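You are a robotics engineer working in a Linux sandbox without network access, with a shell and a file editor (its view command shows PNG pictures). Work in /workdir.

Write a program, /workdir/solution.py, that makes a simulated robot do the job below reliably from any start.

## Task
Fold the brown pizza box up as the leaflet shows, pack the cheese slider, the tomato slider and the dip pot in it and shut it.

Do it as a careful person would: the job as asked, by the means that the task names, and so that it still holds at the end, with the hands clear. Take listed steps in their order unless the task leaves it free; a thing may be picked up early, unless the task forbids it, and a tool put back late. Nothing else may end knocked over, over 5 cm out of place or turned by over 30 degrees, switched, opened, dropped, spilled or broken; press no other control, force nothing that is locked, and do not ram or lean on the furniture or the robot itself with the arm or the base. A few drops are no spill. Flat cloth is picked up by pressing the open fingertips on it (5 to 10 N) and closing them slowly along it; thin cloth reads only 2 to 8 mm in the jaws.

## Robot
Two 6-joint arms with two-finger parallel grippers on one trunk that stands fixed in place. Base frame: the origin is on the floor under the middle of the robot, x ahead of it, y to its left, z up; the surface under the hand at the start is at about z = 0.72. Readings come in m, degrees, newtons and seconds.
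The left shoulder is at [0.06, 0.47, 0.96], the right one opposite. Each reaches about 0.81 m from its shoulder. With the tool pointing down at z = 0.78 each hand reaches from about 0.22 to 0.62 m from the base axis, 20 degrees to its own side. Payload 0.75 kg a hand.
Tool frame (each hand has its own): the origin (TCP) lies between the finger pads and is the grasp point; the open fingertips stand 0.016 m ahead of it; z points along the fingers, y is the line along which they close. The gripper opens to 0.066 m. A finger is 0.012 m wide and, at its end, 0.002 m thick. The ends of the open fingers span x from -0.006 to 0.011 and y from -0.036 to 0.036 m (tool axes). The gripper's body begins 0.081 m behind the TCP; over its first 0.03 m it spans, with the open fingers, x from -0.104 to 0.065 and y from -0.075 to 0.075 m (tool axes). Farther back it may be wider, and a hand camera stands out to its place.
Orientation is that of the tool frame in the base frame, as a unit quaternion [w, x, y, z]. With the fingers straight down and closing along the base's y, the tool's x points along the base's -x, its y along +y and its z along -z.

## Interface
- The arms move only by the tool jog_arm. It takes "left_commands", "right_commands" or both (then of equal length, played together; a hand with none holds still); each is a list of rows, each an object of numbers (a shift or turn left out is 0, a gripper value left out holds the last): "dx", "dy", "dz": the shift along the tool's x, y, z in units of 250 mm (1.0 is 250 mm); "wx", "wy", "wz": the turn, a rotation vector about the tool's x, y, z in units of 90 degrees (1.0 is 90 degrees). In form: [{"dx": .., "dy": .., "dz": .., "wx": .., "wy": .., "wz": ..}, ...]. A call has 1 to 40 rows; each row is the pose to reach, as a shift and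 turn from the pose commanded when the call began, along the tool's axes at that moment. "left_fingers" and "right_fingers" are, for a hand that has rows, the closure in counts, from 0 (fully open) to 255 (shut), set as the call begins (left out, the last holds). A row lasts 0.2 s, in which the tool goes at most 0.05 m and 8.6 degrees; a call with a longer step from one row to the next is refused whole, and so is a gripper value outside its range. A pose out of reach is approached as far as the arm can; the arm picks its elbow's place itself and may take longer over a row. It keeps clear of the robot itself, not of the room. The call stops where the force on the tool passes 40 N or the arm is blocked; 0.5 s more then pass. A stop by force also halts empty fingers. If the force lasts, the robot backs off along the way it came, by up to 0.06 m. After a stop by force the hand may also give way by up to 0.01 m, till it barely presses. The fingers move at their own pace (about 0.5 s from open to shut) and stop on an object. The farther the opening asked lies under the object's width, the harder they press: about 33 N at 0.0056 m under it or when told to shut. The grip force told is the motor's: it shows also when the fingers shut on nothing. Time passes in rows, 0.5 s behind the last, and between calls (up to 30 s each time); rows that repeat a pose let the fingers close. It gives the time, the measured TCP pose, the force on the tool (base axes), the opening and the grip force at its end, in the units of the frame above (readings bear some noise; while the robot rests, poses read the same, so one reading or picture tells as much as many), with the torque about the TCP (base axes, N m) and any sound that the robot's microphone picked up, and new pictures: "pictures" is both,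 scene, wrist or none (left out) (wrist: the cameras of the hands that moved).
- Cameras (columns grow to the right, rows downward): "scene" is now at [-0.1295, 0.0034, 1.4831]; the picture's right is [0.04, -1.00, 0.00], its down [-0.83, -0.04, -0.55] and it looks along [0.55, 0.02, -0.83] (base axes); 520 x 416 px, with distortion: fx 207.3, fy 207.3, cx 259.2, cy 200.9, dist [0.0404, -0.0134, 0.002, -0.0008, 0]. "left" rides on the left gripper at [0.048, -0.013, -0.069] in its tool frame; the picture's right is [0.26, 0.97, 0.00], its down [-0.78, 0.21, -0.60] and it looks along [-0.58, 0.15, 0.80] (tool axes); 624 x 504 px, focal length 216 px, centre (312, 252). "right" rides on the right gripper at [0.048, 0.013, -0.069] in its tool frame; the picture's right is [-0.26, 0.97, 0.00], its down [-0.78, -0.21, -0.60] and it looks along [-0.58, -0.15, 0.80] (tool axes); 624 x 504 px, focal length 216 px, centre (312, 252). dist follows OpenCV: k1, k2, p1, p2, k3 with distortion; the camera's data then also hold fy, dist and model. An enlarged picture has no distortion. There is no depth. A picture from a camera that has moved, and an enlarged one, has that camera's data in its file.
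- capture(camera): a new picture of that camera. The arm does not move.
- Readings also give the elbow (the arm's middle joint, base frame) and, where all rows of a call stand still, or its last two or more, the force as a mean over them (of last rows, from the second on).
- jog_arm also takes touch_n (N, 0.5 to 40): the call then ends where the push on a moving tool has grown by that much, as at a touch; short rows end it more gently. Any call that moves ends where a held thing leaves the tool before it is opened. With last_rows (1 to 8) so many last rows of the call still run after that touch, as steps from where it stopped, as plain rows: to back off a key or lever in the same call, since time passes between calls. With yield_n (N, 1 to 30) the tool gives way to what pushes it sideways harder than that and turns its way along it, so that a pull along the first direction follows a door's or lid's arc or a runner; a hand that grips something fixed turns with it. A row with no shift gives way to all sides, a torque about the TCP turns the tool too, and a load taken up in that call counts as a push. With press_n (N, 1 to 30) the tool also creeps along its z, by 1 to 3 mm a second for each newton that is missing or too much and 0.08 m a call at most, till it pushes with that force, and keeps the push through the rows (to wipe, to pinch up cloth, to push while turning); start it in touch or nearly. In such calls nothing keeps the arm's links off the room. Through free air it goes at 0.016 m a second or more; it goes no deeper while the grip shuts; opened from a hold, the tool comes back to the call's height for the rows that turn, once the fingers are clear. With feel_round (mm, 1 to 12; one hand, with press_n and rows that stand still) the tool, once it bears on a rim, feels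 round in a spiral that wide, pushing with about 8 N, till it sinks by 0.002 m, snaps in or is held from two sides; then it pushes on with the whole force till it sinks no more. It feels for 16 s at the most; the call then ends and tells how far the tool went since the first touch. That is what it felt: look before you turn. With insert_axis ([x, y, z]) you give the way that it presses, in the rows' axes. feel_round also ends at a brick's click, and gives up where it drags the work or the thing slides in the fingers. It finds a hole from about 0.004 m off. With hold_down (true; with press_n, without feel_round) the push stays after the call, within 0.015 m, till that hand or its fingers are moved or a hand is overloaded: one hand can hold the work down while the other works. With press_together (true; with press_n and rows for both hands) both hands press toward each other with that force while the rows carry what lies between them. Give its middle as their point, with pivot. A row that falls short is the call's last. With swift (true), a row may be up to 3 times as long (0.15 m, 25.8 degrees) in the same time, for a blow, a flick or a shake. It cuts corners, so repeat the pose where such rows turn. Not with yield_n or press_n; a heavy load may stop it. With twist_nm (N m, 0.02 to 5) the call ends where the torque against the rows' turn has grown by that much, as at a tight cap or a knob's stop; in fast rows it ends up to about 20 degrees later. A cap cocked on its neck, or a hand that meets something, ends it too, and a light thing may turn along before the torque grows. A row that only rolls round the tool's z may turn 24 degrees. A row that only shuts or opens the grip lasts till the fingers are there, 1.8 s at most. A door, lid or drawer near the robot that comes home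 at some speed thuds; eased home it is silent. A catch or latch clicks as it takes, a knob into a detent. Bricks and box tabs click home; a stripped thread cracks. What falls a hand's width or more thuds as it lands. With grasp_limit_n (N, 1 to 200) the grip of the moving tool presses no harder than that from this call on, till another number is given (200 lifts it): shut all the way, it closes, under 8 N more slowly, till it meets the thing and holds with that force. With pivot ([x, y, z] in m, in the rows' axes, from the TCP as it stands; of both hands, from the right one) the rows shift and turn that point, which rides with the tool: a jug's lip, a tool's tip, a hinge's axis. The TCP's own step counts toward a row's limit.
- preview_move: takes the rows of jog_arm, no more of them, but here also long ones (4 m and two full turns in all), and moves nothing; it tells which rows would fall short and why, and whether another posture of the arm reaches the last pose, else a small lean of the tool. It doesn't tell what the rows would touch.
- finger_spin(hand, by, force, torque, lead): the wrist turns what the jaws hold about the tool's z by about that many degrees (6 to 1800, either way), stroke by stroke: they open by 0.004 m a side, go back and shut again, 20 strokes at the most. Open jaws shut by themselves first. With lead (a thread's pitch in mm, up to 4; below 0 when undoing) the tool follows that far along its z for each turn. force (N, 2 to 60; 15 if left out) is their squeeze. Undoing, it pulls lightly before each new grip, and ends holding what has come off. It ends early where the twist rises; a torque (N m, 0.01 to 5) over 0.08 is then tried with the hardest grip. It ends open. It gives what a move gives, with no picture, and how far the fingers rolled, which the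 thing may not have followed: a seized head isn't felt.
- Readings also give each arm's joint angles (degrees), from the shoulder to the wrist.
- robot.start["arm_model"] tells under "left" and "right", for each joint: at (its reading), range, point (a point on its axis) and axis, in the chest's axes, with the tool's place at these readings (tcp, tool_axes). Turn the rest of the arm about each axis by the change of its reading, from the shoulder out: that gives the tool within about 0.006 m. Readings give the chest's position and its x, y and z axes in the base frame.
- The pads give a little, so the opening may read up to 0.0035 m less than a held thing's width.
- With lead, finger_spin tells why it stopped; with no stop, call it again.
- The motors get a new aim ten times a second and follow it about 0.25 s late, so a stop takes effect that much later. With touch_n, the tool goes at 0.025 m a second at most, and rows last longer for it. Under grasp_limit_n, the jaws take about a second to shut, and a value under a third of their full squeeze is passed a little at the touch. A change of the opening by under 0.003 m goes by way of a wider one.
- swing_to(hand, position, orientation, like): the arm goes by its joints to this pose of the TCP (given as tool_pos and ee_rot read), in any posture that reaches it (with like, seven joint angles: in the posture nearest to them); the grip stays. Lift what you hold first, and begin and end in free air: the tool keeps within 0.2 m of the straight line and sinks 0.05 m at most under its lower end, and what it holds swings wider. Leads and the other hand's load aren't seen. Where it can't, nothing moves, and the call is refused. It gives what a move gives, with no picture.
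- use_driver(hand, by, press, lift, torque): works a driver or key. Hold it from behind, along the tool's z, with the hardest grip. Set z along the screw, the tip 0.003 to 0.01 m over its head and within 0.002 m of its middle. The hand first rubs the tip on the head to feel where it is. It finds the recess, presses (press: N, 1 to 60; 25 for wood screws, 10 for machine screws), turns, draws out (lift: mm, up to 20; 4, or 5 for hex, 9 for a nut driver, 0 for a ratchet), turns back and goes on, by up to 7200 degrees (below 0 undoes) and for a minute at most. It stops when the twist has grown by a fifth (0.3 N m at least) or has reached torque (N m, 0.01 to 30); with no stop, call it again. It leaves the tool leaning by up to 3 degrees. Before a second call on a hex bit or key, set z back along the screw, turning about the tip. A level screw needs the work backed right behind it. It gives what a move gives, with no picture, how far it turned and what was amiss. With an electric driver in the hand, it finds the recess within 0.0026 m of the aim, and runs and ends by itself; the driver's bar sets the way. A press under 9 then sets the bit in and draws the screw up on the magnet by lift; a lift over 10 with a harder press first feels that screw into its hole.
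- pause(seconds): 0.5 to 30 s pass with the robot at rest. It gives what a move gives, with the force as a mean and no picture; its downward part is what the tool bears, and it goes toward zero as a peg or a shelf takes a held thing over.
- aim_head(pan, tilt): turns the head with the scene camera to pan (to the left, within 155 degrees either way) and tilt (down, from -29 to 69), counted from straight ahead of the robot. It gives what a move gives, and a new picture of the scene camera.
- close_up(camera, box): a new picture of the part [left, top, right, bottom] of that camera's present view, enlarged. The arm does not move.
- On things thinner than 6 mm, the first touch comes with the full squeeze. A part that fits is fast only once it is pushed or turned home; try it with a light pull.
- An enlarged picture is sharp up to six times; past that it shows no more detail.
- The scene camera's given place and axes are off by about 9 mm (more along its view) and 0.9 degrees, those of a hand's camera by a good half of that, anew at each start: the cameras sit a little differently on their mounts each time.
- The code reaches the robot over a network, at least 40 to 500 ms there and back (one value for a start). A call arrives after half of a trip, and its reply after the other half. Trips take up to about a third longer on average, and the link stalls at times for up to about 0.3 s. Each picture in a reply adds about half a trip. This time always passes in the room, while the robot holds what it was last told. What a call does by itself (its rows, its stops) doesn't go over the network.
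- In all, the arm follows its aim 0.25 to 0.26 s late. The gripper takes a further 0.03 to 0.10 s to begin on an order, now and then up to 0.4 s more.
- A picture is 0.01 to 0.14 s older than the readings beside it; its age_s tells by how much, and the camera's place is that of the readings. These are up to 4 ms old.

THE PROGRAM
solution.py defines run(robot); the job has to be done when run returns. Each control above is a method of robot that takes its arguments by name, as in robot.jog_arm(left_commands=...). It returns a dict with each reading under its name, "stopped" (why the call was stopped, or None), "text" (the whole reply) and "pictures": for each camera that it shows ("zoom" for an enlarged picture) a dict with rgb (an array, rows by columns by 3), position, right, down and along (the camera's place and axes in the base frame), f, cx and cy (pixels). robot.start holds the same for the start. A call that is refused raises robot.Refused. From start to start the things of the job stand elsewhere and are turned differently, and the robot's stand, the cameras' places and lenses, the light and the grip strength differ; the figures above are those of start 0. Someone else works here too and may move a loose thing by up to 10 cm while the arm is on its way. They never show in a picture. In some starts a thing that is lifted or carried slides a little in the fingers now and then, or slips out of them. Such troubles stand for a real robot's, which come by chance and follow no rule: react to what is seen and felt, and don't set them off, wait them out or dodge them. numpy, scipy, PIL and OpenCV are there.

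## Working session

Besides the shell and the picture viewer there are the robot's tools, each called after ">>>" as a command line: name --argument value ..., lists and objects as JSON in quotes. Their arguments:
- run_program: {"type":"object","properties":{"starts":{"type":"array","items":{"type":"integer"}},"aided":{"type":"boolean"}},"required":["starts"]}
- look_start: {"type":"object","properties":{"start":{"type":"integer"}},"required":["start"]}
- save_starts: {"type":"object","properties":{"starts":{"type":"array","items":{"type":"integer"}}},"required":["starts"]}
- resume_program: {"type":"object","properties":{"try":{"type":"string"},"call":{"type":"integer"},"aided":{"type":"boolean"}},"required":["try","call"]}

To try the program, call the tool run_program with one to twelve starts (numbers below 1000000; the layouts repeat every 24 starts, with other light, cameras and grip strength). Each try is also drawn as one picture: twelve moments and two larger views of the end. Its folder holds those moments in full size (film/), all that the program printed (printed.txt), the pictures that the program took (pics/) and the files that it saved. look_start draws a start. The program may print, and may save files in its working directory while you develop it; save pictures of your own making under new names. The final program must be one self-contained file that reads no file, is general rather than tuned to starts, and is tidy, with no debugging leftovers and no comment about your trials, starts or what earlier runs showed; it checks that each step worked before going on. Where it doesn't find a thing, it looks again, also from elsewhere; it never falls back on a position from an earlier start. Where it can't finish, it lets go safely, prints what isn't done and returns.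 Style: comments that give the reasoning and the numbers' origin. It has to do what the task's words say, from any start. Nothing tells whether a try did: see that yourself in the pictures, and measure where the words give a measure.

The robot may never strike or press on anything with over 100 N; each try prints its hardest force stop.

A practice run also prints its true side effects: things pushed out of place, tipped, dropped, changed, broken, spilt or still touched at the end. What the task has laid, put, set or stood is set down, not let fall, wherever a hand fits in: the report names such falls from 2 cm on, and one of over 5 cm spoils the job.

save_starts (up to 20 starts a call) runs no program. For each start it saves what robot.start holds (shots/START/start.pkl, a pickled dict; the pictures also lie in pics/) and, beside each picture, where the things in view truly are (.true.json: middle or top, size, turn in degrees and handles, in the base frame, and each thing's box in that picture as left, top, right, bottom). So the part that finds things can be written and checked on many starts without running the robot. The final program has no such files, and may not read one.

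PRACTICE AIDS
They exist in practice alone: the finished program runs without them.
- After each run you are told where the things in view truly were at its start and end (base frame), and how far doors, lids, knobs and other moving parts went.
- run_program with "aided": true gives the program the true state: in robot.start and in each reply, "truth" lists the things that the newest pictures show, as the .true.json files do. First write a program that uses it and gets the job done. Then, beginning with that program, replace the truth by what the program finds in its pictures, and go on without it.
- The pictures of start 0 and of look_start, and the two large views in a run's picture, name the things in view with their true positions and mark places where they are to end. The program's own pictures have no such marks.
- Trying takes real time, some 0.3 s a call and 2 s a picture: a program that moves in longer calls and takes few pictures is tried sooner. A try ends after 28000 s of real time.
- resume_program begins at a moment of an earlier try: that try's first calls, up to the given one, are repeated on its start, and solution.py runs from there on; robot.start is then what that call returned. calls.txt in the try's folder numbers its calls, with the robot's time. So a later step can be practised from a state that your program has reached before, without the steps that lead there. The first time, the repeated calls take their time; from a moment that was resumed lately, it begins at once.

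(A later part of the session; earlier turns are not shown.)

```bash
cd /workdir; cat src/e_vision.py; cat dev/harness.py dev/t1.py dev/t2.py dev/mk.py dev/dry.py dev/feas.py
```

```text
# ---------------------------------------------------------------- seeing

def sample(image, pixels):
    return map_coordinates(image, [pixels[..., 1] - 0.5, pixels[..., 0] - 0.5], order=1, mode='nearest')


def edge_samples(spacing=6.0):
    """Points along all panels' rims, on both faces: panel number, place in the flat blank, direction."""
    found = []
    for number, panel in enumerate(PANELS.values()):
        corners = np.array(panel.corners, float)
        for a, b in zip(corners, np.roll(corners, -1, axis=0)):
            for d in np.arange(3, norm(b - a) - 2, spacing):
                found += [(number, *(a + unit(b - a) * d), z, *unit(b - a), 0) for z in (0, CARD)]
    found = np.array(found)
    return found[:, 0].astype(int), found[:, 1:4], found[:, 4:]


RIM_PANEL, RIM_POINT, RIM_RUN = edge_samples()


def rim_points(box, index=slice(None), shift=0.0):
    R, t = (np.array([getattr(slab, key) for slab in box.slabs.values()])[RIM_PANEL[index]] for key in 'Rt')
    return np.einsum('nij,nj->ni', R, RIM_POINT[index] + shift * RIM_RUN[index]) + t


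def finger_outline():
    """Points and directions along the edges of the open fingers that the hand's camera sees against the room."""
    points, runs = [], []
    for s in (1, -1):
        near, far = np.array([8.2, s * (FULL_GAP / 2 + 1.5), TIP[2]]), np.array([-1.6, s * FULL_GAP / 2, TIP[2]])
        flank, face = np.array([0.2, s * 0.45, -1]), np.array([-0.35, s * 0.1, -1])
        for a, b in ((near + flank * 3, near + flank * 22), (far + [7.8, 0, 0], far + [1.5, 0, 0]),
                     (far + face * 3, far + face * 30)):
            points += [a + (b - a) * f for f in np.linspace(0, 1, 8)]
            runs += [unit(b - a)] * 8
    return np.array(points), np.array(runs)


class View:
    """A picture, its camera, and the robot's own parts that may hide things in it."""

    def __init__(self, picture, arm, balls):
        self.arm, self.balls = arm, balls
        self.read = arm and arm.read
        self.told = (np.column_stack([picture[key] for key in ('right', 'down', 'along')]),
                     np.array(picture['position']) * 1000)
        self.R, self.eye = self.told
        self.focal = np.array([picture['f'], picture.get('fy', picture['f'])])
        self.centre = np.array([picture['cx'], picture['cy']])
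        self.lens = picture.get('dist')
        self.rgb = cv2.GaussianBlur(picture['rgb'].astype(np.float32), (0, 0), 0.7)
        self.grey = self.rgb.mean(-1)
        # Red minus blue over the sum: tells brown card from the grey table whatever the shading.
        self.warmth = (self.rgb[..., 0] - self.rgb[..., 2]) / (self.rgb.sum(-1) + 30)

    def project(self, points, pose=None):
        R, eye = pose or (self.R, self.eye)
        d = (points - eye) @ R
        p = d[..., :2] / np.maximum(d[..., 2:], 1e-3)
        if self.lens is not None:
            k1, k2, p1, p2, k3 = self.lens
            r2, xy = (p ** 2).sum(-1, keepdims=True), p.prod(-1, keepdims=True)
            p = p * (1 + k1 * r2 + k2 * r2 ** 2 + k3 * r2 ** 3) + 2 * xy * [p1, p2] + (r2 + 2 * p ** 2) * [p2, p1]
        return p * self.focal + self.centre

    def rays(self, pixels):
        p = (pixels - self.centre) / self.focal
        return unit(np.concatenate([p, np.ones_like(p[..., :1])], -1)) @ self.R.T

    def shows(self, points, border=8):
        """Whether points are in the picture and not behind the robot."""
        pixels, d = self.project(points), points - self.eye
        far, rays = norm(d), unit(d)
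        seen = (pixels > border).all(-1) & (pixels < np.array(self.grey.shape[::-1]) - border).all(-1)
        seen &= (d @ self.R[:, 2] > 20) & (PLATE.range_along(self.eye, rays) > far)
        to_balls = self.balls - self.eye
        wide = np.tile(RADII, len(self.balls) // len(RADII)) + 4
        along = rays @ to_balls.T
        hit = (norm(to_balls) ** 2 - along ** 2 < wide ** 2) & (along > 0) & (along < far[..., None])
        return seen & ~(hit & (norm(to_balls) > wide + 8)).any(-1)

    def card_range(self, box, pixels):
        rays = self.rays(pixels)
        return np.min([slab.range_along(self.eye, rays) for slab in box.solids()], axis=0)

    def outline(self, box):
        """Rim samples that should show against something other than card: numbers, pixels, outward normals."""
        index = np.flatnonzero(self.shows(rim_points(box)))
        pixels = self.project(rim_points(box, index))
        normals = unit(self.project(rim_points(box, index, 1.0)) - pixels + 1e-9)[:, ::-1] * [1, -1]
        plus, minus = (np.isfinite(self.card_range(box, pixels + normals * d)) for d in (0.8, -0.8))
        normals[plus] *= -1
        index, pixels, normals = (a[plus != minus] for a in (index, pixels, normals))
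        open_beyond = np.isinf(self.card_range(box, pixels[:, None] + normals[:, None] * [[3], [7]])).all(1)
        return index[open_beyond], pixels[open_beyond], normals[open_beyond]

    def match(self, box, reach):
        """Where the outline really is, searched within 'reach' pixels: numbers, pixels, normals, share found."""
        index, pixels, normals = self.outline(box)
        steps = np.arange(-reach - 3, reach + 3.1, 0.5)
        line = pixels[:, None] + normals[:, None] * steps[:, None]
        warmth, grey = sample(self.warmth, line), sample(self.grey, line)
        # A drop in warmth, but not onto the black of the robot.
        drop = (warmth[:, 4:-8] - warmth[:, 8:-4]) * (np.minimum(grey[:, :-12], grey[:, 12:]) > 45)
        best, rows = drop.argmax(1), np.arange(len(index))
        found = (drop[rows, best] > 0.04) & (best > 0) & (best < drop.shape[1] - 1)
        best = np.clip(best, 1, drop.shape[1] - 2)
        a, b, c = (drop[rows, best + k] for k in (-1, 0, 1))
        offset = steps[6:-6][best] + 0.5 * np.clip(0.5 * (a - c) / (a - 2 * b + c - 1e-9), -1, 1)
        return index[found], (pixels + normals * offset[:, None])[found], normals[found], len(index)

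    def from_above(self, x, y, height):
        """The picture laid onto a level grid, and which cells it shows."""
        points = np.stack(np.broadcast_arrays(x[:, None], y, TABLE + height), -1)
        pixels = self.project(points).astype(np.float32) - 0.5
        return cv2.remap(self.rgb, pixels, None, cv2.INTER_LINEAR), self.shows(points, 2)


def match_fingers(view, grey, mount, reach):
    """Where the dark fingers' outline lies in the mean of a hand's pictures."""
    points, runs = finger_outline()
    pixels = view.project(points, mount)
    normals = unit(view.project(points + runs * 0.1, mount) - pixels)[:, ::-1] * [1, -1]
    inside = np.c_[np.full(len(points), 2.0), np.sign(points[:, 1]) * (FULL_GAP / 2 + 6), np.full(len(points), -4.0)]
    normals *= np.sign(np.sum((pixels - view.project(inside, mount)) * normals, axis=1))[:, None]
    steps = np.arange(-reach - 1, reach + 1.01, 0.25)
    profile = sample(grey, pixels[:, None] + normals[:, None] * steps[:, None])
    rise = profile[:, 8:] - profile[:, :-8]
    weight = (np.maximum(rise - 0.6 * rise.max(1)[:, None], 0)
              * (abs(np.arange(rise.shape[1]) - rise.argmax(1)[:, None]) < 8))
    offset = weight @ steps[4:-4] / (weight.sum(1) + 1e-9)
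    found = rise.max(1) > 20
    return points[found], (pixels + normals * offset[:, None])[found], normals[found]


def find_blank(view):
    """The flat blank's place in a scene picture, by sliding its shape over the card-coloured cells; or None."""
    cell = 4.0
    x, y = np.arange(0, 900, cell), np.arange(-700, 600, cell)
    rgb, shown = view.from_above(x, y, CARD)
    warmth = (rgb[..., 0] - rgb[..., 2]) / (rgb.sum(-1) + 30)
    shown &= rgb.mean(-1) > 60
    warmth -= np.percentile(warmth[shown], 35)          # the bare table sets the light's colour
    vote = np.where((warmth > 0.055) & (warmth < 0.24), 1, -1).astype(np.float32) * shown
    best = 0, None
    for heading in range(0, 360, 3):
        shape = np.zeros((201, 201), np.uint8)
        for panel in PANELS.values():
            corners = np.array(panel.corners) @ rot(2, np.radians(heading))[:2, :2].T / cell + 100
            cv2.fillConvexPoly(shape, np.round(corners[:, ::-1]).astype(np.int32), 1)
        kernel = 2.0 * shape - cv2.dilate(shape, np.ones((11, 11)))     # card inside, none in a band around
        score = cv2.filter2D(vote, -1, kernel, borderType=cv2.BORDER_CONSTANT)
        i, j = np.unravel_index(score.argmax(), score.shape)
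        if score[i, j] > best[0]:
            best = score[i, j], (x[i], y[j], heading)
    return Box(best[1]) if best[0] * cell ** 2 > 40000 else None      # a third of the blank's area at least


# How far off the calibration's unknowns may be: per arm six joints and the camera's turn and place, then
# the scene camera's turn and place.
ARM_DOUBT = np.r_[np.radians([1, 1, 1, 3, 2, 3]), np.radians([0.6] * 3), [5.0] * 3]
DOUBT = np.r_[ARM_DOUBT, ARM_DOUBT, np.radians([1.0] * 3), [9.0] * 3]


class Watcher(Mover):
    """Adds the cameras: calibration, and following the box through its folds."""

    def __init__(self, robot):
        super().__init__(robot)
        self.errors = np.zeros(len(DOUBT))
        for arm in self.arms:
            (R, eye), (p, tool) = View(robot.start['pictures'][arm.name], arm, None).told, self.tool_reading(arm)
            arm.mount = Rotation.from_matrix(tool.T @ R).as_matrix(), (eye - p) @ tool

    def arm_errors(self, arm, errors):
        return errors[:12] if arm is self.left else errors[12:24]

    def mount(self, arm, errors):
        e = self.arm_errors(arm, errors)
        return turn(e[6:9]) @ arm.mount[0], arm.mount[1] + e[9:]

    def camera(self, view, errors):
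        if view.arm is None:
            return turn(errors[24:27]) @ view.told[0], view.told[1] + errors[27:]
        tip, R = view.arm.pose(view.read + self.arm_errors(view.arm, errors)[:6])
        mount_R, mount_p = self.mount(view.arm, errors)
        return R @ mount_R, tip + R @ (mount_p - TIP)

    def view(self, picture, arm=None):
        view = View(picture, arm, np.concatenate([a.balls(a.measured()) for a in self.arms]))
        view.R, view.eye = self.camera(view, self.errors)
        return view

    def hand_view(self, arm):
        return self.view(self.robot.capture(camera=arm.name)['pictures'][arm.name], arm)

    def scene_view(self):
        return self.view(self.robot.capture(camera='scene')['pictures']['scene'])

    def zoom_view(self, around, size=260):
        """An enlarged scene picture of about 'size' mm to each side of a point."""
        scene = self.scene
        middle, half = scene.project(around), size * scene.focal[0] / norm(around - scene.eye)
        limits = np.clip(np.r_[middle - [half, half * 0.8], middle + [half, half * 0.8]], 0,
                         np.tile(scene.grey.shape[::-1], 2))
        reply = self.robot.close_up(camera='scene', box=limits.astype(int).tolist())
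        return self.view(reply['pictures']['zoom'])

    def fit(self, views, box, reaches, hinges=(), calibrate=False):
        """Fit the box's place, the named hinges and perhaps the calibration to the outlines in the views.

        Returns the box, the calibration and the share of the outline that lies within 2 pixels.
        """
        count = 3 + len(hinges)
        start = np.r_[box.place, [box.angles[name] for name in hinges], np.zeros(len(DOUBT) * calibrate)]
        doubt = np.r_[20, 20, 3, [10] * len(hinges), DOUBT[:len(DOUBT) * calibrate] / 2]
        x = np.r_[start[:count], self.errors[:len(DOUBT) * calibrate]]
        hands = [[view for view in views if view.arm is arm] for arm in self.arms if calibrate]
        hands = [(group[0], np.mean([view.grey for view in group], axis=0)) for group in hands if group]

        def unpack(x):
            return (Box(x[:3], box.ground, box.angles | dict(zip(hinges, x[3:count]))),
                    x[count:] if calibrate else self.errors)

        def misses(x):
            guess, errors = unpack(x)
            points = rim_points(guess)
            out = [np.sum((view.project(points[index], self.camera(view, errors) if calibrate else None)
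                           - pixels) * normals, axis=1) for view, (index, pixels, normals, _) in zip(views, rims)]
            out += [3 * np.sum((view.project(points, self.mount(view.arm, errors)) - pixels) * normals, axis=1)
                    for (view, _), (points, pixels, normals) in zip(hands, fingers)]
            return np.concatenate(out)

        for reach in reaches:
            guess, errors = unpack(x)
            for view in views:
                view.R, view.eye = self.camera(view, errors)
            rims = [view.match(guess, reach) for view in views]
            fingers = [match_fingers(view, grey, self.mount(view.arm, errors), reach) for view, grey in hands]
            soft = max(0.7, reach / 5)
            for _ in range(4):      # Gauss-Newton with Cauchy weights, so that false edges count for little
                miss = misses(x)
                slopes = np.array([misses(x + step) - miss for step in np.diag(doubt * 1e-3)]).T / 1e-3
                weighted = slopes.T / (1 + (miss / soft) ** 2)
                x = x - doubt * np.linalg.solve(weighted @ slopes + np.eye(len(x)),
                                                weighted @ miss + (x - start) / doubt)
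        matched = sum(len(rim[0]) for rim in rims)
        return *unpack(x), np.sum(abs(misses(x)[:matched]) < 2) / max(60, sum(rim[3] for rim in rims))

    def viewpoints(self, arm, count):
        """Poses with unlike wrist angles from which the hand's camera has the blank in the middle of its picture."""
        n = 3000
        tips = self.box.at(30, 0, 0) + self.rng.uniform([-120, -200, 110], [200, 260, 180], (n, 3))
        R = tilted(unit((arm.shoulder - self.box.at(0, 0)) * [1, 1, 0]), self.rng.uniform(-12, 48, n),
                   self.rng.uniform(-35, 35, n), self.rng.uniform(-180, 180, n))
        q = arm.solve(tips, R)
        eye, look = tips + R @ (arm.mount[1] - TIP), R @ unit([-0.25, 0, 0.95])
        centred = eye + look * ((TABLE - eye[:, 2]) / look[:, 2])[:, None]
        q = q[(joint_room(q) > 5) & (look[:, 2] < -0.6) & (abs(q[:, 5]) < 2.3)
              & (norm(centred - self.box.at(45, 0)) < 75)]
        q = q[self.free_space(arm, q, FULL_GAP) > 45]
        if len(q) < count:
            raise GiveUp(f'the {arm.name} camera cannot get a look at the blank')
        chosen = [abs(q - arm.q).max(1).argmin()]
        while len(chosen) < count:
            chosen.append(norm((q[:, None] - q[chosen]) * [2, 1, 1, 1, 1, 0.5]).min(1).argmax())
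        q = q[chosen][np.argsort(q[chosen, 5])]
        return zip(*arm.pose(q if abs(q[0, 5] - arm.q[5]) < abs(q[-1, 5] - arm.q[5]) else q[::-1]))

    def calibrate(self):
        """The readings are degrees off, the work needs millimetres: use the blank as a calibration target."""
        views = [self.zoom_view(self.box.at(0, 0))]
        for arm in self.arms:
            for tip, R in self.viewpoints(arm, 6):
                self.fly(arm, tip, R)
                self.move(arm, rest=1)
                views.append(self.hand_view(arm))
            self.park(arm)
        self.box, self.errors, share = self.fit(views, self.box, (40, 28, 18, 10, 5, 3, 3), calibrate=True)
        for arm in self.arms:
            arm.offsets = self.arm_errors(arm, self.errors)[:6]
            self.settle(arm)
        return share


import pickle, time
np.set_printoptions(precision=1, suppress=True, linewidth=200)
TRUE={'left side':'side-','right side':'side+','left front ear':'front ear-','right front ear':'front ear+','left back ear':'back ear-','right back ear':'back ear+','left lid wing':'wing-','right lid wing':'wing+','lid flap':'flap'}
SHORT=lambda k:''.join(w[0] for w in k.split()).upper()+k[-1]*(k[-1] in'+-')
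I=lambda v:'['+' '.join('%.0f'%x for x in v)+']'
class Counter:
    def __init__(s,robot,n=0): s._r=robot; s.start=robot.start; s.Refused=robot.Refused; s.n=n; s.known={}; s.fresh={}
    def __getattr__(s,k):
        f=getattr(s._r,k)
        def g(**a):
            r=f(**a); s.n+=1; s.learn(r); return r
        return g
    def learn(s,r):
        s.last=r.get('truth')
        for t in r.get('truth') or []:
            k=t['name'].replace('brown pizza box','').strip() or 'base'; k=TRUE.get(k,k); s.known[k]=s.fresh[k]=t
def true_box(fresh,box):
    ang={k:t['now'] for k,t in fresh.items() if 'now' in t and k in PANELS}; b=box.folded(ang); P=[];Q=[]
    for k,t in fresh.items():
        if k=='base': P.append(b.at(0,0,1.5,'base')); Q.append(t['centre'])
        elif k in PANELS and k in('side+','side-','front wall','back wall','lid','flap'): P.append(b.crease(k).middle); Q.append(t['pivot'])
    if len(P)<3: return b,None
    P=np.array(P);Q=np.array(Q)*1000+[0,0,.5]; p=P[:,:2]-P[:,:2].mean(0); q=Q[:,:2]-Q[:,:2].mean(0)
    a=np.arctan2(np.sum(p[:,0]*q[:,1]-p[:,1]*q[:,0]),np.sum(p*q)); R=rot(2,a)[:2,:2]
    return b.moved(np.r_[Q[:,:2].mean(0)+R@(b.place[:2]-P[:,:2].mean(0)),b.place[2]+np.degrees(a)]),abs(Q[:,2]-P[:,2]).max()
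def known_things(T):
    o={}
    for k in('cheese slider','tomato slider','dip pot'):
        if k in T: c=np.array(T[k]['centre'])*1000; o[k]=Slab([(28*cos(a),28*sin(a)) for a in range(0,360,45)],46,t=np.r_[c[:2],TABLE])
    if 'order tray' in T: t=T['order tray']; o['tray']=Slab(rectangle(-50,50,-135,135),9,rot(2,np.radians(t['yaw'])),np.r_[np.array(t['centre'][:2])*1000,TABLE])
    if 'pizza box leaflet' in T: c=np.array(T['pizza box leaflet']['centre'])*1000; yaw=T['pizza box leaflet']['yaw']
    else: c=np.array([420,-500,853.]); yaw=-135
    R=rot(2,np.radians(yaw))@rot(0,np.radians(54)); o['leaflet']=Slab(rectangle(-210,210,-200,164),60,R,c-R[:,2]*60)
    return o
class Dev(TOP):
    def __init__(s,robot,state=None):
        s.log=open('log.txt','w'); s.rec=[]; s.shots=[]; s.off=np.zeros(3); s.fine=s.both=False
        c=Counter(robot); c.learn(robot.start)
        if state: c.start=state['stub']
        super().__init__(c)
        if state:
            for arm,d in zip(s.arms,state['arms']): arm.__dict__.update(d)
            s.box=Box(*state['box']); s.robot.n=state['n']; s.things={k:Slab(*v) for k,v in state['things'].items()}
            s.__dict__.update({{'shift':'off'}.get(k,k):v for k,v in state['more'].items()}); s.scene=View(state['scene'],None,None); s.scene.R,s.scene.eye=s.camera(s.scene,s.errors)
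    def say(s,*a): print(s.robot.n,*a,file=s.log,flush=True)
    def save(s,name):
        v=s.scene; R,e=v.told
        pickle.dump(dict(arms=[a.__dict__ for a in s.arms],box=(s.box.place,s.box.ground,s.box.angles),n=s.robot.n,things={k:(t.corners,t.thickness,t.R,t.t) for k,t in s.things.items()},
            more={k:getattr(s,k) for k in('errors','off','items','peaks') if hasattr(s,k)},scene=dict(right=R[:,0],down=R[:,1],along=R[:,2],position=e/1000,f=v.focal[0],cx=v.centre[0],cy=v.centre[1],dist=v.lens,rgb=None)),open(f'state_{name}.pkl','wb'))
        s.say('STATE',name,'t=%.0f'%s.reply.get('t',0))
    def take(s,r):
        for l in r['text'].split('\n'):
            if getattr(s,'reply',None) is not None and l and not l.startswith(('t:','left_','right_','chest','head pan','left joints allow','right joints allow','stops so far','picture','scene','left:','right:','truth','zoom')): s.say('|',l[:220])
        return super().take(r)
    def play(s,paths,gaps=None,**k):
        try: super().play(paths,gaps,**k)
        finally:
            for a in paths: s.rec.append((s.robot.n,a.name,a.q,a.measured(),a.sliding,a.force,np.array(s.reply[a.name+'_wrist_force']),a.sent,a.offsets))
            pickle.dump(s.rec,open('rec.pkl','wb'))
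    def view(s,picture,arm=None):
        v=super().view(picture,arm)
        s.shots.append(dict(n=s.robot.n,arm=arm and arm.name,pic={k:x for k,x in picture.items() if k!='rgb'},read=[a.read for a in s.arms],gaps=[a.gap for a in s.arms],errors=s.errors,box=s.box and (s.box.place,s.box.ground,s.box.angles),truth=s.robot.last))
        pickle.dump(s.shots,open('shots.pkl','wb')); return v
    def note(s,what,*a):
        if what=='team':
            sc,w,h=a
            if w is None: s.say('team none'); return
            d=lambda p:f"{p.arm.name[0]} {p.score:.0f} at {I(s.local(p.tips[0])[:2])} z {I(100*(s.box.axes()@p.R.reshape(-1,3,3)[-1][:,2])[:2])}"
            s.say(f'team {sc:.0f} apart {arm_to_arm(w.balls[:,None],h.balls).min():.0f}:',d(w),'|',d(h))
        else: s.say(what,*a)
    def local(s,p): return s.box.axes()@(p-s.box.at(0,0,0))
    def show(s,arm,tag=''):
        p=arm.pose(arm.measured())[0]; A=s.box.axes()
        s.say(' ',tag,arm.name[0],'tip',I(s.local(p)),'err',I(A@(p-arm.pose()[0])),'ff',I(A@arm.force),'F',I(A@s.reply[arm.name+'_wrist_force']),'gap %.1f'%s.opening(arm),'grip',s.reply[arm.name+'_grip_force'])
    def tell(s,tag=''):
        b,dz=true_box(s.robot.fresh,s.box)
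        s.say('   T',tag,b.place+s.off,'' if dz is None or dz<2.5 else f'dz {dz:.0f}',' '.join(f"{SHORT(k)}={t['now']:.0f}" for k,t in sorted(s.robot.fresh.items()) if abs(t.get('now',0))>0.5))
        return b
    def peek(s,tag='',cam='scene'):
        s.robot.fresh={}; s.robot.capture(camera=cam); return s.tell(tag)
    def trace(s,arm,name,ways,**k):
        if not s.fine: s.move(arm,*ways,rest=1,**k); s.show(arm,name); return
        for i in range(0,len(ways),s.fine):
            s.robot.fresh={}; s.move(arm,*ways[i:i+s.fine],pictures='both' if s.both else 'scene',**k); k={}; F=s.robot.fresh
            names=('front wall','wall top','inner wall','side+','side-') if name=='front wall' else (name,) if isinstance(name,str) else name
            s.show(arm,' '.join('%s=%.0f'%(SHORT(n),F[n]['now']) for n in names if n in F))
    def look(s,angles={}):
        s.box=s.box.folded(angles); s.robot.fresh={}
        for a in s.arms: s.hand_view(a)
        s.zoom_view(s.box.at(0,0,20,'base') if s.box.ground=='base' else s.box.at(-200,0))
        b=s.tell('look'); s.box=b.moved(b.place+s.off)
    def begin(s):
        s.scene=s.view(s.robot.start['pictures']['scene']); s.box=find_blank(s.scene); s.things=known_things(s.robot.known)
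        s.say('found',s.box.place); s.robot.fresh={}; share=s.calibrate(); b,_=true_box(s.robot.fresh,s.box); s.off=s.box.place-b.place
        s.things=known_things(s.robot.known); s.say('cal share %.2f'%share,s.box.place,'off truth',s.off,list(s.things))
        for e in(s.errors[:12],s.errors[12:24]): s.say(e*np.r_[[57.3]*9,[1]*3])
        s.save('cal')
_init=View.__init__
def _vi(s,p,arm,balls): _init(s,p if p['rgb'] is not None else dict(p,rgb=np.zeros((416,520,3),np.uint8)),arm,balls)
View.__init__=_vi
def AB(a,b,h=45): return np.array([(a+b)/2**.5,(a-b)/2**.5,h])
def run(robot):
    d=Dev(robot,STATE)
    try: test(d)
    except Exception as e:
        import traceback; d.say(traceback.format_exc()[-900:])
    d.say('END t=%.0f'%d.reply.get('t',0))
def test(d):
    if not STATE: d.begin()
    d.fold_sides(); d.save('sides')
    d.fold_ears(); d.save('ears'); d.fine=5
    d.fold_front(); d.save('front'); d.fine=2
    d.insist('raise the back wall', lambda: d.box.angles['back wall'] > 35, d.rock_up, 1)
    d.save('up'); d.fine=0
    d.fold_lid()
    d.insist('set down', lambda: d.box.ground=='base', d.rock_down, 1)
    d.save('down')
def test(d):
    d.fine=5; d.both=True
    d.insist('lock the front wall', lambda: d.box.angles['front wall'] > 80, d.tuck_strip, 1)
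    d.save('front')
    if d.box.angles['inner wall']<70: return
    d.fine=0; d.peaks={}
    d.fold('back ear-', 91, 11, d.turn_ear)
    way = d.ear_stroke('back ear+', 90, np.array([9.0]), np.array([1]))[0][1]
    d.bring(d.best_place((345, -135, 50), [d.box], 5, [(d.right, 30, way.tip, way.R)]))
    d.fold('back ear+', 91, 11, d.turn_ear)
    d.save('ears2'); d.fine=2; d.both=False
    d.insist('raise the back wall', lambda: d.box.angles['back wall'] > 35, d.rock_up, 1)
    d.save('up'); d.fine=0
    d.fold_lid()
    d.insist('set down', lambda: d.box.ground=='base', d.rock_down, 1)
    d.save('down')
import sys,glob,pickle,base64,re
# mk.py test.py [state.pkl]
s=''.join(open(f).read() for f in sorted(glob.glob('/workdir/src/[a-y]_*.py')))
top=re.findall(r'^class (\w+)\((?:Watcher|Folder|Packer|Closer|Mover)\)',s,re.M)[-1]
s+=f'TOP={top}\n'+open('/workdir/dev/harness.py').read()+open(sys.argv[1]).read()
if len(sys.argv)>2:
    st=pickle.load(open(sys.argv[2],'rb')); stub=pickle.load(open('/workdir/shots/1/start.pkl','rb')); stub.pop('arm_model'); stub['text']=''
    for p in stub['pictures'].values(): p['rgb']=None
    st['stub']=stub
    s+="\nimport base64\nSTATE=pickle.loads(base64.b64decode('%s'))\n"%base64.b64encode(pickle.dumps(st)).decode(); print('resume call',pickle.load(open(sys.argv[2],'rb'))['n'])
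else: s+='\nSTATE=None\n'
open('/workdir/solution.py','w').write(s)
# kinematic dry run of solution.py on a layout: dry.py layout
import sys,os,glob,json
exec(compile(open('/workdir/solution.py').read(),'/workdir/solution.py','exec'))
os.makedirs('/tmp/dry',exist_ok=True); os.chdir('/tmp/dry')
class Fake:
    Refused=RuntimeError
    def __init__(s,n): s.start=pickle.load(open(f'/workdir/shots/{n}/start.pkl','rb'))
    def pause(s,**k): return s.start
class Dry(Dev):
    t=0
    def say(s,*a): print(*a)
    def take(s,r):
        if getattr(s,'reply',None) is None: super().take(r)
    def play(s,paths,gaps=None,**k):
        for a,g in (gaps or {}).items(): a.gap=g
        n=max(map(len,paths.values())); s.t+=0.2*n+0.9
        B={a:a.balls(np.array([q for q,_ in (paths[a]+paths[a][-1:]*n)[:n]] if a in paths else [a.q]*n)) for a in s.arms}
        c=min(clearance(B[a],s.room()).min() for a in paths); m=arm_to_arm(*B.values()).min()
        if not min(c,m)>8: print('   CLOSE room %.0f arms %.0f'%(c,m),[a.name for a in paths],sys._getframe(2).f_code.co_name,sys._getframe(3).f_code.co_name)
        for a,p in paths.items(): a.q,a.force=p[-1]; a.read=a.q
    def look(s,angles={}): s.box=s.box.folded(angles); s.t+=2
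    def show(s,*a): pass
    def trace(s,arm,name,ways,**k): s.move(arm,*ways,**k)
    def opening(s,a): return 3
    def peek(s,*a,**k): return s.box
    def save(s,n): print('--',n,'t=%.0f'%s.t,'cpu %.0f'%time.process_time())
    def hand_view(s,a): pass
    def zoom_view(s,*a): pass
    def begin(s):
        s.box=Box([*np.array(T['brown pizza box']['centre'][:2])*1000,T['brown pizza box']['yaw']-90]); s.things=known_things(T)
        for arm in s.arms:
            for tip,R in s.viewpoints(arm,6): s.fly(arm,tip,R)
            s.park(arm)
        s.save('cal')
for n in map(int,sys.argv[1:]):
    T={}
    for f in glob.glob(f'/workdir/shots/{n}/pics/*.true.json'):
        for t in json.load(open(f))['things']: T.setdefault(t['name'],t)
    print('== layout',n); d=Dry(Fake(n))
    try: test(d)
    except GiveUp as e: print('GIVEUP',e)
exec(open('/workdir/dev/load.py').read())
TOP=[v for k,v in list(globals().items()) if isinstance(v,type) and issubclass(v,Mover)][-1]
def AB(a,b,h=45): return np.array([(a+b)/2**.5,(a-b)/2**.5,h])
class F(TOP):
    def note(s,w,*a): s.noted=a
def mk(n=0):
    f=F(Still(n)); T=truths(n); src=open('/workdir/dev/harness.py').read(); exec(src[src.index('def known_things'):src.index('class Dev')],globals()); f.things=known_things(T); return f
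def why(f,arm,tips,R,gap,boxes,touched=()):
    q=arm.solve(np.array(tips),np.array(R)); o=[]
    for k,(qq,b) in enumerate(zip(q,boxes)):
        if not np.isfinite(qq).all(): o.append('unreach'); continue
        B=arm.balls(qq,gap); d={n:s.distance(B)-RADII for n,s in dict(f.things,plate=PLATE).items()}
        for n,s in b.slabs.items(): x=s.distance(B)-RADII; x[:FINGER_COUNT]+=999 if n in touched else 10; x[:2]=999; d[n]=x
        n=min(d,key=lambda n:d[n].min()); o.append(f"q{np.degrees(qq[[1,3,4,5]]).round().astype(int).tolist()} {n}#{d[n].argmin()}:{d[n].min():.0f}")
    return ' | '.join(o)
```

```bash
cd /workdir; ls; ls runs | tr '\n' ' '; ls *.png 2>/dev/null | head -50; cat runs/037_start20/log.txt | tail -60
```

```text
dev
pics
runs
shots
solution.py
src
start0
v
003_start8 004_start8 005_start8 006_start8 007_start16 008_start15 008_start5 009_start5 010_start5 011_start5 012_start29 012_start5 012_start53 012_start77 013_start30 013_start5 014_start5 015_start5 016_start5 017_start5 018_start5 019_start5 020_start5 021_start1 021_start20 022_start1 023_start1 024_start1 025_start1 026_start1 027_start1 028_start1 029_start1 030_start1 031_start1 032_start1 033_start1 034_start1 035_start1 036_start1 037_start1 037_start11 037_start20 148    T look [ 317.7 -182.2   45.4]  BE+=87 BE-=-12 FE+=-10 FE-=-12 S+=86 S-=86
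148 team 82 apart 34: l 23 at [129 107] z [-19 -14] | r 30 at [-0 -40] z [-6 17]
155   pinch l tip [133 109 36] err [3 2 -6] ff [0 0 0] F [-0 1 1] gap 2.2 grip 14.1
156   front ear+ l tip [47 83 39] err [-3 2 -4] ff [0 0 0] F [-3 -4 -1] gap 2.7 grip 15.2
163    T look [ 318.7 -180.    44.6]  BE+=87 BE-=-12 FE+=86 FE-=-12 S+=83 S-=86
163 team 84 apart 31: r 25 at [126 -108] z [-0 5] | l 29 at [178 82] z [-20 -12]
170   pinch r tip [128 -108 39] err [1 1 -2] ff [0 0 0] F [-1 -0 2] gap 2.2 grip 13.8
171   front ear- r tip [52 -82 42] err [-1 1 -1] ff [0 0 0] F [5 1 -2] gap 2.2 grip 14.0
178    T look [ 322.1 -180.6   45.8]  BE+=87 BE-=-12 FE+=86 FE-=86 FW=-1 S+=83 S-=86
178 team 91 apart 166: r 31 at [-126 -108] z [-0 5] | l 30 at [165 82] z [1 -23]
185   pinch r tip [-127 -108 41] err [-1 0 -0] ff [0 0 0] F [1 -0 5] gap 2.2 grip 12.2
186   back ear- r tip [-56 -82 43] err [-3 1 -0] ff [0 0 0] F [-4 2 2] gap 2.2 grip 13.9
193    T look [ 322.3 -180.6   45.9]  BE+=87 BE-=87 FE+=86 S+=83 S-=87
193 STATE ears t=441
193 hold 30 right
197   pinch r tip [-1 -99 33] err [1 -0 0] ff [0 0 0] F [-0 -0 4] gap 2.2 grip 13.9
203    T look [ 318.3 -180.2   47.6]  BE+=87 BE-=87 FE+=86 FE-=86 S+=83 S-=86
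203 team 80 apart 48: l 21 at [194 82] z [-26 -30] | r 30 at [-38 62] z [6 32]
210   FW=4 WT=2 IW=2 S+=83 S-=86 l tip [184 89 15] err [-1 2 -1] ff [-10 -0 -1] F [9 -3 -3] gap 41.9 grip 3.7
211   FW=3 WT=11 IW=10 S+=83 S-=86 l tip [179 89 30] err [-0 2 -0] ff [-9 0 -3] F [13 -1 0] gap 42.6 grip 6.3
212   FW=12 WT=17 IW=14 S+=83 S-=86 l tip [169 87 53] err [4 5 -4] ff [-4 0 -2] F [8 2 -1] gap 41.4 grip 3.3
213   FW=28 WT=34 IW=13 S+=83 S-=86 l tip [136 83 83] err [7 1 -0] ff [-1 0 1] F [3 2 -2] gap 40.6 grip 1.9
214   FW=53 WT=30 IW=9 S+=83 S-=86 l tip [106 80 84] err [4 -2 5] ff [-2 0 0] F [4 4 3] gap 40.6 grip 1.4
215   FW=66 WT=23 IW=4 S+=83 S-=86 l tip [94 82 76] err [0 -0 6] ff [-3 -0 0] F [5 5 3] gap 40.5 grip 1.2
220    T look [ 318.3 -179.6   47.6]  BE+=87 BE-=87 FE+=86 FE-=87 FW=30 IW=1 S+=83 S-=86 WT=15
220 STATE strip t=486
220 team 71 apart 23: l 19 at [197 15] z [0 -41] | r 29 at [-40 -40] z [2 -10]
226   FW=22 WT=12 IW=-0 S+=83 S-=86 l tip [182 15 45] err [-2 0 -2] ff [0 0 0] F [-0 -0 -1] gap 35.0 grip 0.0
227   FW=46 WT=16 IW=2 S+=83 S-=86 l tip [131 16 83] err [-5 1 0] ff [-1 0 0] F [1 -1 -3] gap 35.1 grip 0.4
228   FW=62 WT=19 IW=3 S+=83 S-=86 l tip [107 14 86] err [-2 -1 0] ff [-2 -0 -1] F [5 6 2] gap 35.3 grip 0.7
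229   FW=73 WT=19 IW=3 S+=83 S-=86 l tip [92 14 83] err [-1 -1 1] ff [-2 0 -1] F [4 7 2] gap 35.3 grip 0.5
230   FW=77 WT=18 IW=2 S+=83 S-=86 l tip [89 13 76] err [3 -2 1] ff [-2 -0 -2] F [5 7 4] gap 35.3 grip 0.7
231   FW=78 WT=18 IW=2 S+=83 S-=86 l tip [87 13 72] err [4 -2 4] ff [-1 -0 -3] F [4 9 8] gap 35.1 grip 0.3
232   FW=79 WT=18 IW=1 S+=83 S-=86 l tip [83 12 74] err [-1 -3 16] ff [-1 0 -3] F [6 13 19] gap 43.1 grip 0.1
233   FW=58 WT=15 IW=1 S+=83 S-=86 l tip [95 11 47] err [14 -4 -2] ff [0 0 -4] F [2 3 2] gap 44.4 grip 0.7
234   FW=53 WT=16 IW=2 S+=83 S-=86 l tip [97 10 40] err [17 -5 -1] ff [1 0 -4] F [7 13 8] gap 43.0 grip 0.7
235   FW=46 WT=22 IW=5 S+=83 S-=86 l tip [104 7 34] err [25 -8 -1] ff [2 -0 -3] F [6 9 7] gap 39.1 grip 0.1
236   FW=46 WT=25 IW=7 S+=83 S-=86 l tip [108 5 32] err [28 -10 1] ff [3 -0 -3] F [5 9 6] gap 35.1 grip 0.6
237   FW=47 WT=26 IW=7 S+=83 S-=86 l tip [111 4 30] err [30 -11 2] ff [4 0 -2] F [4 4 6] gap 29.3 grip 0.1
238   FW=48 WT=27 IW=8 S+=83 S-=86 l tip [115 4 29] err [32 -11 3] ff [4 0 -2] F [5 6 5] gap 24.4 grip 0.0
239   FW=50 WT=27 IW=8 S+=83 S-=86 l tip [118 4 29] err [33 -11 4] ff [5 -0 -1] F [4 6 4] gap 20.4 grip 0.5
240   FW=74 WT=12 IW=-1 S+=83 S-=86 l tip [102 4 41] err [14 -11 13] ff [0 0 0] F [-2 -13 3] gap 5.7 grip 17.2
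241   FW=87 WT=2 IW=-6 S+=83 S-=86 l tip [92 5 44] err [4 -10 16] ff [-4 0 0] F [7 1 4] gap 2.7 grip 11.0
242   FW=86 WT=2 IW=-6 S+=83 S-=86 l tip [93 5 44] err [5 -10 16] ff [0 0 0] F [1 -1 4] gap 2.7 grip 10.4
247    T look [ 309.1 -191.6   47.6] dz 5 BE+=86 BE-=87 BW=1 FE+=89 FE-=89 FW=63 IW=1 S+=83 S-=86 WT=15
247 Traceback (most recent call last):
  File "solution.py", line 1517, in run
    try: test(d)
         ~~~~^^^
  File "solution.py", line 1525, in test
    d.fold_front(); d.save('front'); d.fine=2
    ~~~~~~~~~~~~^^
  File "solution.py", line 1365, in fold_front
    self.insist('lock the front wall', lambda: self.box.angles['inner wall'] > 75, self.tuck_strip, 1)
    ~~~~~~~~~~~^^^^^^^^^^^^^^^^^^^^^^^^^^^^^^^^^^^^^^^^^^^^^^^^^^^^^^^^^^^^^^^^^^^^^^^^^^^^^^^^^^^^^^^
  File "solution.py", line 945, in insist
    raise GiveUp(f'could not {what}')
<run_path>.GiveUp: could not lock the front wall

247 END t=519
```

View /workdir/start0/pics/000_scene.png

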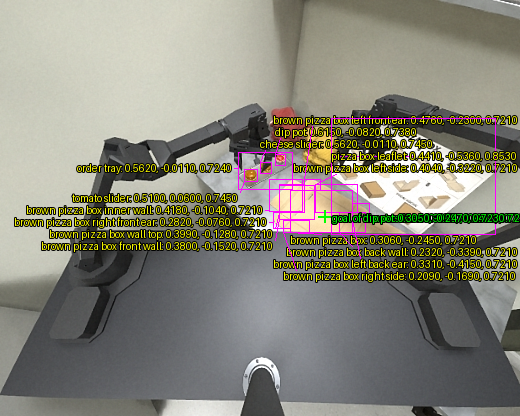

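```bash
cd /workdir; grep -n -A14 "STATE ears" runs/037_start11/log.txt | cut -c1-170; grep -n -A14 "STATE ears" runs/037_start1/log.txt | cut -c1-170; grep -B14 "STATE strip" runs/034_start1/log.txt | cut -c1-170
```

```text
54:231 STATE ears t=520
55-231 hold 30 right
56-235   pinch r tip [3 -98 32] err [-1 0 -0] ff [0 0 0] F [-1 -1 3] gap 2.1 grip 14.3
57-241    T look [ 318.3 -181.7   50.3]  BE+=86 BE-=87 FE+=86 FE-=87 S+=81 S-=86
58-241 team 80 apart 30: l 22 at [194 82] z [-26 -27] | r 28 at [-39 62] z [-22 19]
59-248   FW=3 WT=2 IW=2 S+=81 S-=86 l tip [184 88 14] err [-0 2 -2] ff [-10 0 -1] F [10 -2 -2] gap 41.8 grip 5.3
60-249   FW=1 WT=12 IW=12 S+=81 S-=86 l tip [180 88 28] err [0 2 -2] ff [-9 0 -3] F [15 -3 0] gap 42.0 grip 6.3
61-250   FW=11 WT=20 IW=15 S+=81 S-=86 l tip [168 86 52] err [3 4 -4] ff [-4 0 -2] F [7 3 0] gap 40.9 grip 3.5
62-251   FW=27 WT=38 IW=12 S+=81 S-=86 l tip [135 83 80] err [7 1 -3] ff [-1 -0 1] F [4 2 -2] gap 40.3 grip 1.3
63-252   FW=33 WT=66 IW=12 S+=81 S-=86 l tip [103 81 83] err [1 -1 3] ff [-2 -0 0] F [5 6 2] gap 40.3 grip 0.9
64-253   FW=31 WT=86 IW=12 S+=81 S-=86 l tip [92 81 75] err [-2 -1 4] ff [-3 -0 0] F [5 3 3] gap 40.3 grip 0.6
65-258    T look [ 318.3 -181.3   50.4]  BE+=86 BE-=87 FE+=86 FE-=87 FW=14 IW=1 S+=81 S-=86 WT=41
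66-258 team 84 apart 32: l 25 at [194 82] z [-26 -27] | r 29 at [-39 82] z [-5 36]
67-265   FW=8 WT=36 IW=1 S+=81 S-=86 l tip [153 97 15] err [-31 11 -1] ff [-10 0 -1] F [1 -1 -3] gap 40.1 grip 0.2
68-266   FW=11 WT=36 IW=1 S+=81 S-=86 l tip [127 108 26] err [-53 21 -5] ff [-9 -0 -3] F [1 -1 -2] gap 39.9 grip 0.1
54:240 STATE ears t=661
55-240 hold 30 right
56-244   pinch r tip [-2 -98 32] err [2 1 -1] ff [0 0 0] F [1 -2 4] gap 2.1 grip 13.4
57-250    T look [ 319.6 -180.    47.9]  BE+=86 BE-=88 FE+=82 FE-=87 S+=78 S-=85
58-250 team 68 apart 33: l 8 at [194 82] z [-26 -26] | r 30 at [-38 62] z [-5 29]
59-257   FW=4 WT=3 IW=2 S+=78 S-=85 l tip [183 89 15] err [-2 3 -2] ff [-10 -0 -1] F [9 -1 -3] gap 41.1 grip 4.0
60-258   FW=4 WT=10 IW=10 S+=78 S-=85 l tip [178 89 29] err [-1 3 -2] ff [-9 -0 -3] F [13 -3 0] gap 41.6 grip 5.5
61-259   FW=25 WT=19 IW=12 S+=78 S-=85 l tip [147 93 50] err [-18 11 -7] ff [-4 -0 -2] F [3 -1 -3] gap 40.3 grip 1.0
62-260   FW=43 WT=16 IW=10 S+=78 S-=85 l tip [130 85 79] err [1 3 -4] ff [-1 0 1] F [2 -1 -4] gap 40.3 grip 0.7
63-261   FW=60 WT=14 IW=8 S+=78 S-=85 l tip [104 82 81] err [3 0 2] ff [-2 0 0] F [4 6 2] gap 40.3 grip 1.1
64-262   FW=70 WT=11 IW=5 S+=78 S-=85 l tip [93 82 73] err [-1 0 3] ff [-3 -0 0] F [5 5 2] gap 40.3 grip 1.6
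65-267    T look [ 320.  -179.6   48.1]  BE+=86 BE-=88 FE+=84 FE-=87 FW=33 IW=4 S+=78 S-=85 WT=7
66-267 STATE strip t=720
67-267 team none
68-267 miss lock the front wall there is no room for both hands
200   back ear- r tip [-57 -76 42] err [-2 1 0] ff [0 0 0] F [-4 1 1] gap 2.1 grip 14.5
206    T look [ 324.5 -161.3   46.8]  BE+=78 BE-=77 FE+=77 FE-=77 IW=1 S+=83 S-=84 WT=-1
206 STATE ears t=484
210   pinch r tip [-2 -101 32] err [1 -1 -0] ff [0 0 0] F [-0 -1 5] gap 2.1 grip 14.3
216    T look [ 317.5 -176.9   47.6]  BE+=78 BE-=77 FE+=77 FE-=77 IW=1 S+=83 S-=83 WT=-1
216 team 67 apart 30: l 11 at [193 82] z [-25 -32] | r 26 at [-19 62] z [8 39]
223   FW=3 WT=2 IW=2 S+=83 S-=83 l tip [183 88 13] err [-2 1 -3] ff [-10 0 -1] F [8 -3 -3] gap 41.3 grip 4.2
224   FW=3 WT=10 IW=10 S+=83 S-=83 l tip [178 88 29] err [-1 1 -2] ff [-9 -0 -3] F [14 -1 -0] gap 41.9 grip 6.1
225   FW=17 WT=23 IW=18 S+=83 S-=83 l tip [150 91 51] err [-15 9 -6] ff [-4 -0 -2] F [4 1 -2] gap 40.6 grip 1.8
226   FW=40 WT=18 IW=13 S+=82 S-=82 l tip [129 86 78] err [1 4 -4] ff [-1 -0 1] F [3 0 -4] gap 40.3 grip 1.0
227   FW=62 WT=16 IW=10 S+=78 S-=79 l tip [100 80 83] err [-1 -2 4] ff [-2 0 0] F [4 3 3] gap 40.3 grip 1.6
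228   FW=90 WT=11 IW=6 S+=78 S-=78 l tip [71 83 70] err [-12 1 6] ff [-3 -0 -0] F [4 5 5] gap 40.3 grip 0.4
229   FW=95 WT=11 IW=6 S+=77 S-=78 l tip [65 83 69] err [-11 1 11] ff [-4 -0 -1] F [8 11 11] gap 40.6 grip 1.5
235    T look [ 317.5 -176.7   47.6]  BE+=78 BE-=77 FE+=77 FE-=77 FW=55 IW=6 S+=75 S-=70 WT=9
235 STATE strip t=558
```

```bash
cd /workdir; sed -n 1,60p runs/037_start1/log.txt | cut -c1-170; ls runs/037_start11/pics | tail -30 | tr '\n' ' '
```

```text
0 found [ 280. -224.   60.]
39 cal share 0.76 [ 289.7 -213.2   59. ] off truth [1.6 6.2 0.4] ['cheese slider', 'tomato slider', 'dip pot', 'tray', 'leaflet']
39 [-0.5  0.2  0.5  3.1  1.1  1.2  0.2 -0.6 -0.1  6.8  0.8  0.3]
39 [-0.7 -0.  -0.4  4.3 -0.2  2.3  0.  -0.2 -0.5  4.6  3.8 -4.8]
39 STATE cal t=90
39 team 89 apart 133: l 29 at [175 75] z [-5 -33] | r 30 at [-70 -130] z [5 5]
51    T look [ 294.6 -199.5   53.5]  
51 team 91 apart 99: l 30 at [120 130] z [-31 2] | r 31 at [-75 -80] z [-4 13]
63    T look [ 297.6 -194.4   51.7]  
63 team 92 apart 54: l 31 at [120 130] z [-13 2] | r 31 at [-75 -40] z [-11 3]
76    T look [ 304.1 -191.7   49.1]  
76 team 75 apart 32: r 20 at [35 -140] z [-24 19] | l 25 at [15 58] z [-49 -39]
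83   side- r tip [45 -84 27] err [5 40 -6] ff [-0 9 -4] F [3 -1 -2] gap 40.0 grip 0.1
88   side- r tip [36 -31 34] err [1 13 -3] ff [0 3 -5] F [2 -2 2] gap 40.0 grip 0.1
94    T look [ 303.2 -192.    49. ]  
94 team 77 apart 35: r 21 at [35 -140] z [-27 18] | l 27 at [55 59] z [-40 -31]
101   side- r tip [40 -122 30] err [0 2 -2] ff [0 9 -4] F [3 -14 -1] gap 41.9 grip 5.7
106   side- r tip [36 -48 40] err [1 -3 3] ff [-0 3 -5] F [-2 -7 12] gap 39.8 grip 0.0
112    T look [ 301.2 -192.6   48.1]  BE-=-11 FE-=-11 S-=86
112 hold 28 right
116   pinch r tip [-40 -98 32] err [1 1 -0] ff [0 0 0] F [-0 0 1] gap 2.1 grip 14.6
122    T look [ 363.6 -225.4   41.8]  BE-=-11 FE-=-11 S-=85
122 team 76 apart 34: l 19 at [35 141] z [-24 -29] | r 27 at [15 -58] z [12 -6]
129   side+ l tip [64 112 39] err [24 -12 3] ff [-0 -9 -4] F [1 3 -1] gap 40.0 grip 0.0
134   side+ l tip [43 47 31] err [8 1 -8] ff [-0 -3 -5] F [2 8 2] gap 40.0 grip 0.0
140    T look [ 363.8 -225.4   41.9]  BE-=-11 FE-=-11 S+=1 S-=85
140 team 79 apart 30: l 20 at [35 140] z [-25 -27] | r 29 at [15 -44] z [10 11]
147   side+ l tip [41 127 25] err [1 3 -10] ff [0 -9 -4] F [-1 13 -2] gap 41.1 grip 4.1
152   side+ l tip [35 46 38] err [0 2 1] ff [-0 -3 -5] F [4 19 12] gap 40.8 grip 2.4
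158    T look [ 364.4 -225.4   41.6]  BE+=-14 BE-=-11 FE+=-14 FE-=-11 S+=88 S-=85
158 STATE sides t=405
158 hold 30 right
163   pinch r tip [-0 97 32] err [0 -1 -1] ff [0 0 0] F [-1 1 4] gap 2.1 grip 14.5
169    T look [ 380.  -232.8   39.3]  BE+=-14 BE-=-11 FE+=-14 FE-=-11 S+=88 S-=85
169 team 61 apart 118: r 17 at [-127 108] z [5 -7] | l 14 at [178 68] z [-1 -56]
176   pinch r tip [-127 107 41] err [0 -1 -1] ff [0 0 0] F [1 1 1] gap 2.1 grip 14.2
177   back ear+ r tip [-55 82 42] err [-3 -1 -1] ff [0 0 0] F [-7 -2 1] gap 2.1 grip 14.1
184    T look [ 381.2 -232.6   39.9]  BE+=86 BE-=-11 FE+=-14 S+=88 S-=85
184 hold 29 right
189   pinch r tip [25 95 32] err [-0 -2 -1] ff [0 0 0] F [-2 -1 2] gap 2.1 grip 14.5
195    T look [ 318.3 -181.7   47.4]  BE+=86 BE-=-11 FE+=-14 FE-=-11 S+=88 S-=85
195 team 87 apart 58: l 26 at [129 108] z [-19 -14] | r 30 at [-40 -40] z [3 19]
202   pinch l tip [135 111 38] err [6 3 -4] ff [0 0 0] F [2 7 -0] gap 2.1 grip 13.5
203   front ear+ l tip [46 84 43] err [-4 3 -0] ff [0 0 0] F [-5 -7 -3] gap 3.6 grip 14.5
210    T look [ 319.6 -178.8   45.4]  BE+=86 BE-=-11 FE+=82 FE-=-11 S+=78 S-=85
210 team 83 apart 32: r 22 at [128 -108] z [-10 9] | l 30 at [165 82] z [-3 -27]
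217   pinch r tip [131 -106 42] err [3 2 0] ff [0 0 0] F [-3 0 1] gap 2.1 grip 13.7
218   front ear- r tip [53 -81 44] err [2 1 1] ff [0 0 0] F [5 0 -3] gap 2.1 grip 14.4
225    T look [ 323.6 -180.2   46.9]  BE+=86 BE-=-11 FE+=82 FE-=87 S+=78 S-=85
225 team 91 apart 153: r 31 at [-126 -108] z [0 5] | l 30 at [165 68] z [-10 -31]
232   pinch r tip [-127 -107 41] err [-1 1 -0] ff [0 0 0] F [1 -0 3] gap 2.1 grip 14.3
233   back ear- r tip [-54 -82 43] err [-1 1 -0] ff [0 0 0] F [-3 3 2] gap 2.1 grip 13.8
240    T look [ 324.6 -180.4   46.9]  BE+=86 BE-=88 FE+=82 FE-=87 S-=86
240 STATE ears t=661
240 hold 30 right
244   pinch r tip [-2 -98 32] err [2 1 -1] ff [0 0 0] F [1 -2 4] gap 2.1 grip 13.4
250    T look [ 319.6 -180.    47.9]  BE+=86 BE-=88 FE+=82 FE-=87 S+=78 S-=85
250 team 68 apart 33: l 8 at [194 82] z [-26 -26] | r 30 at [-38 62] z [-5 29]
257   FW=4 WT=3 IW=2 S+=78 S-=85 l tip [183 89 15] err [-2 3 -2] ff [-10 -0 -1] F [9 -1 -3] gap 41.1 grip 4.0
258   FW=4 WT=10 IW=10 S+=78 S-=85 l tip [178 89 29] err [-1 3 -2] ff [-9 -0 -3] F [13 -3 0] gap 41.6 grip 5.5
293_scene.json 293_scene.png 294_scene.json 294_scene.png 295_scene.json 295_scene.png 298_left.json 298_left.png 299_right.json 299_right.png 300_zoom.json 300_zoom.png 307_scene.json 307_scene.png 308_scene.json 308_scene.png 309_scene.json 309_scene.png 310_scene.json 310_scene.png 311_scene.json 311_scene.png 312_scene.json 312_scene.png 315_left.json 315_left.png 316_right.json 316_right.png 317_zoom.json 317_zoom.png 
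```

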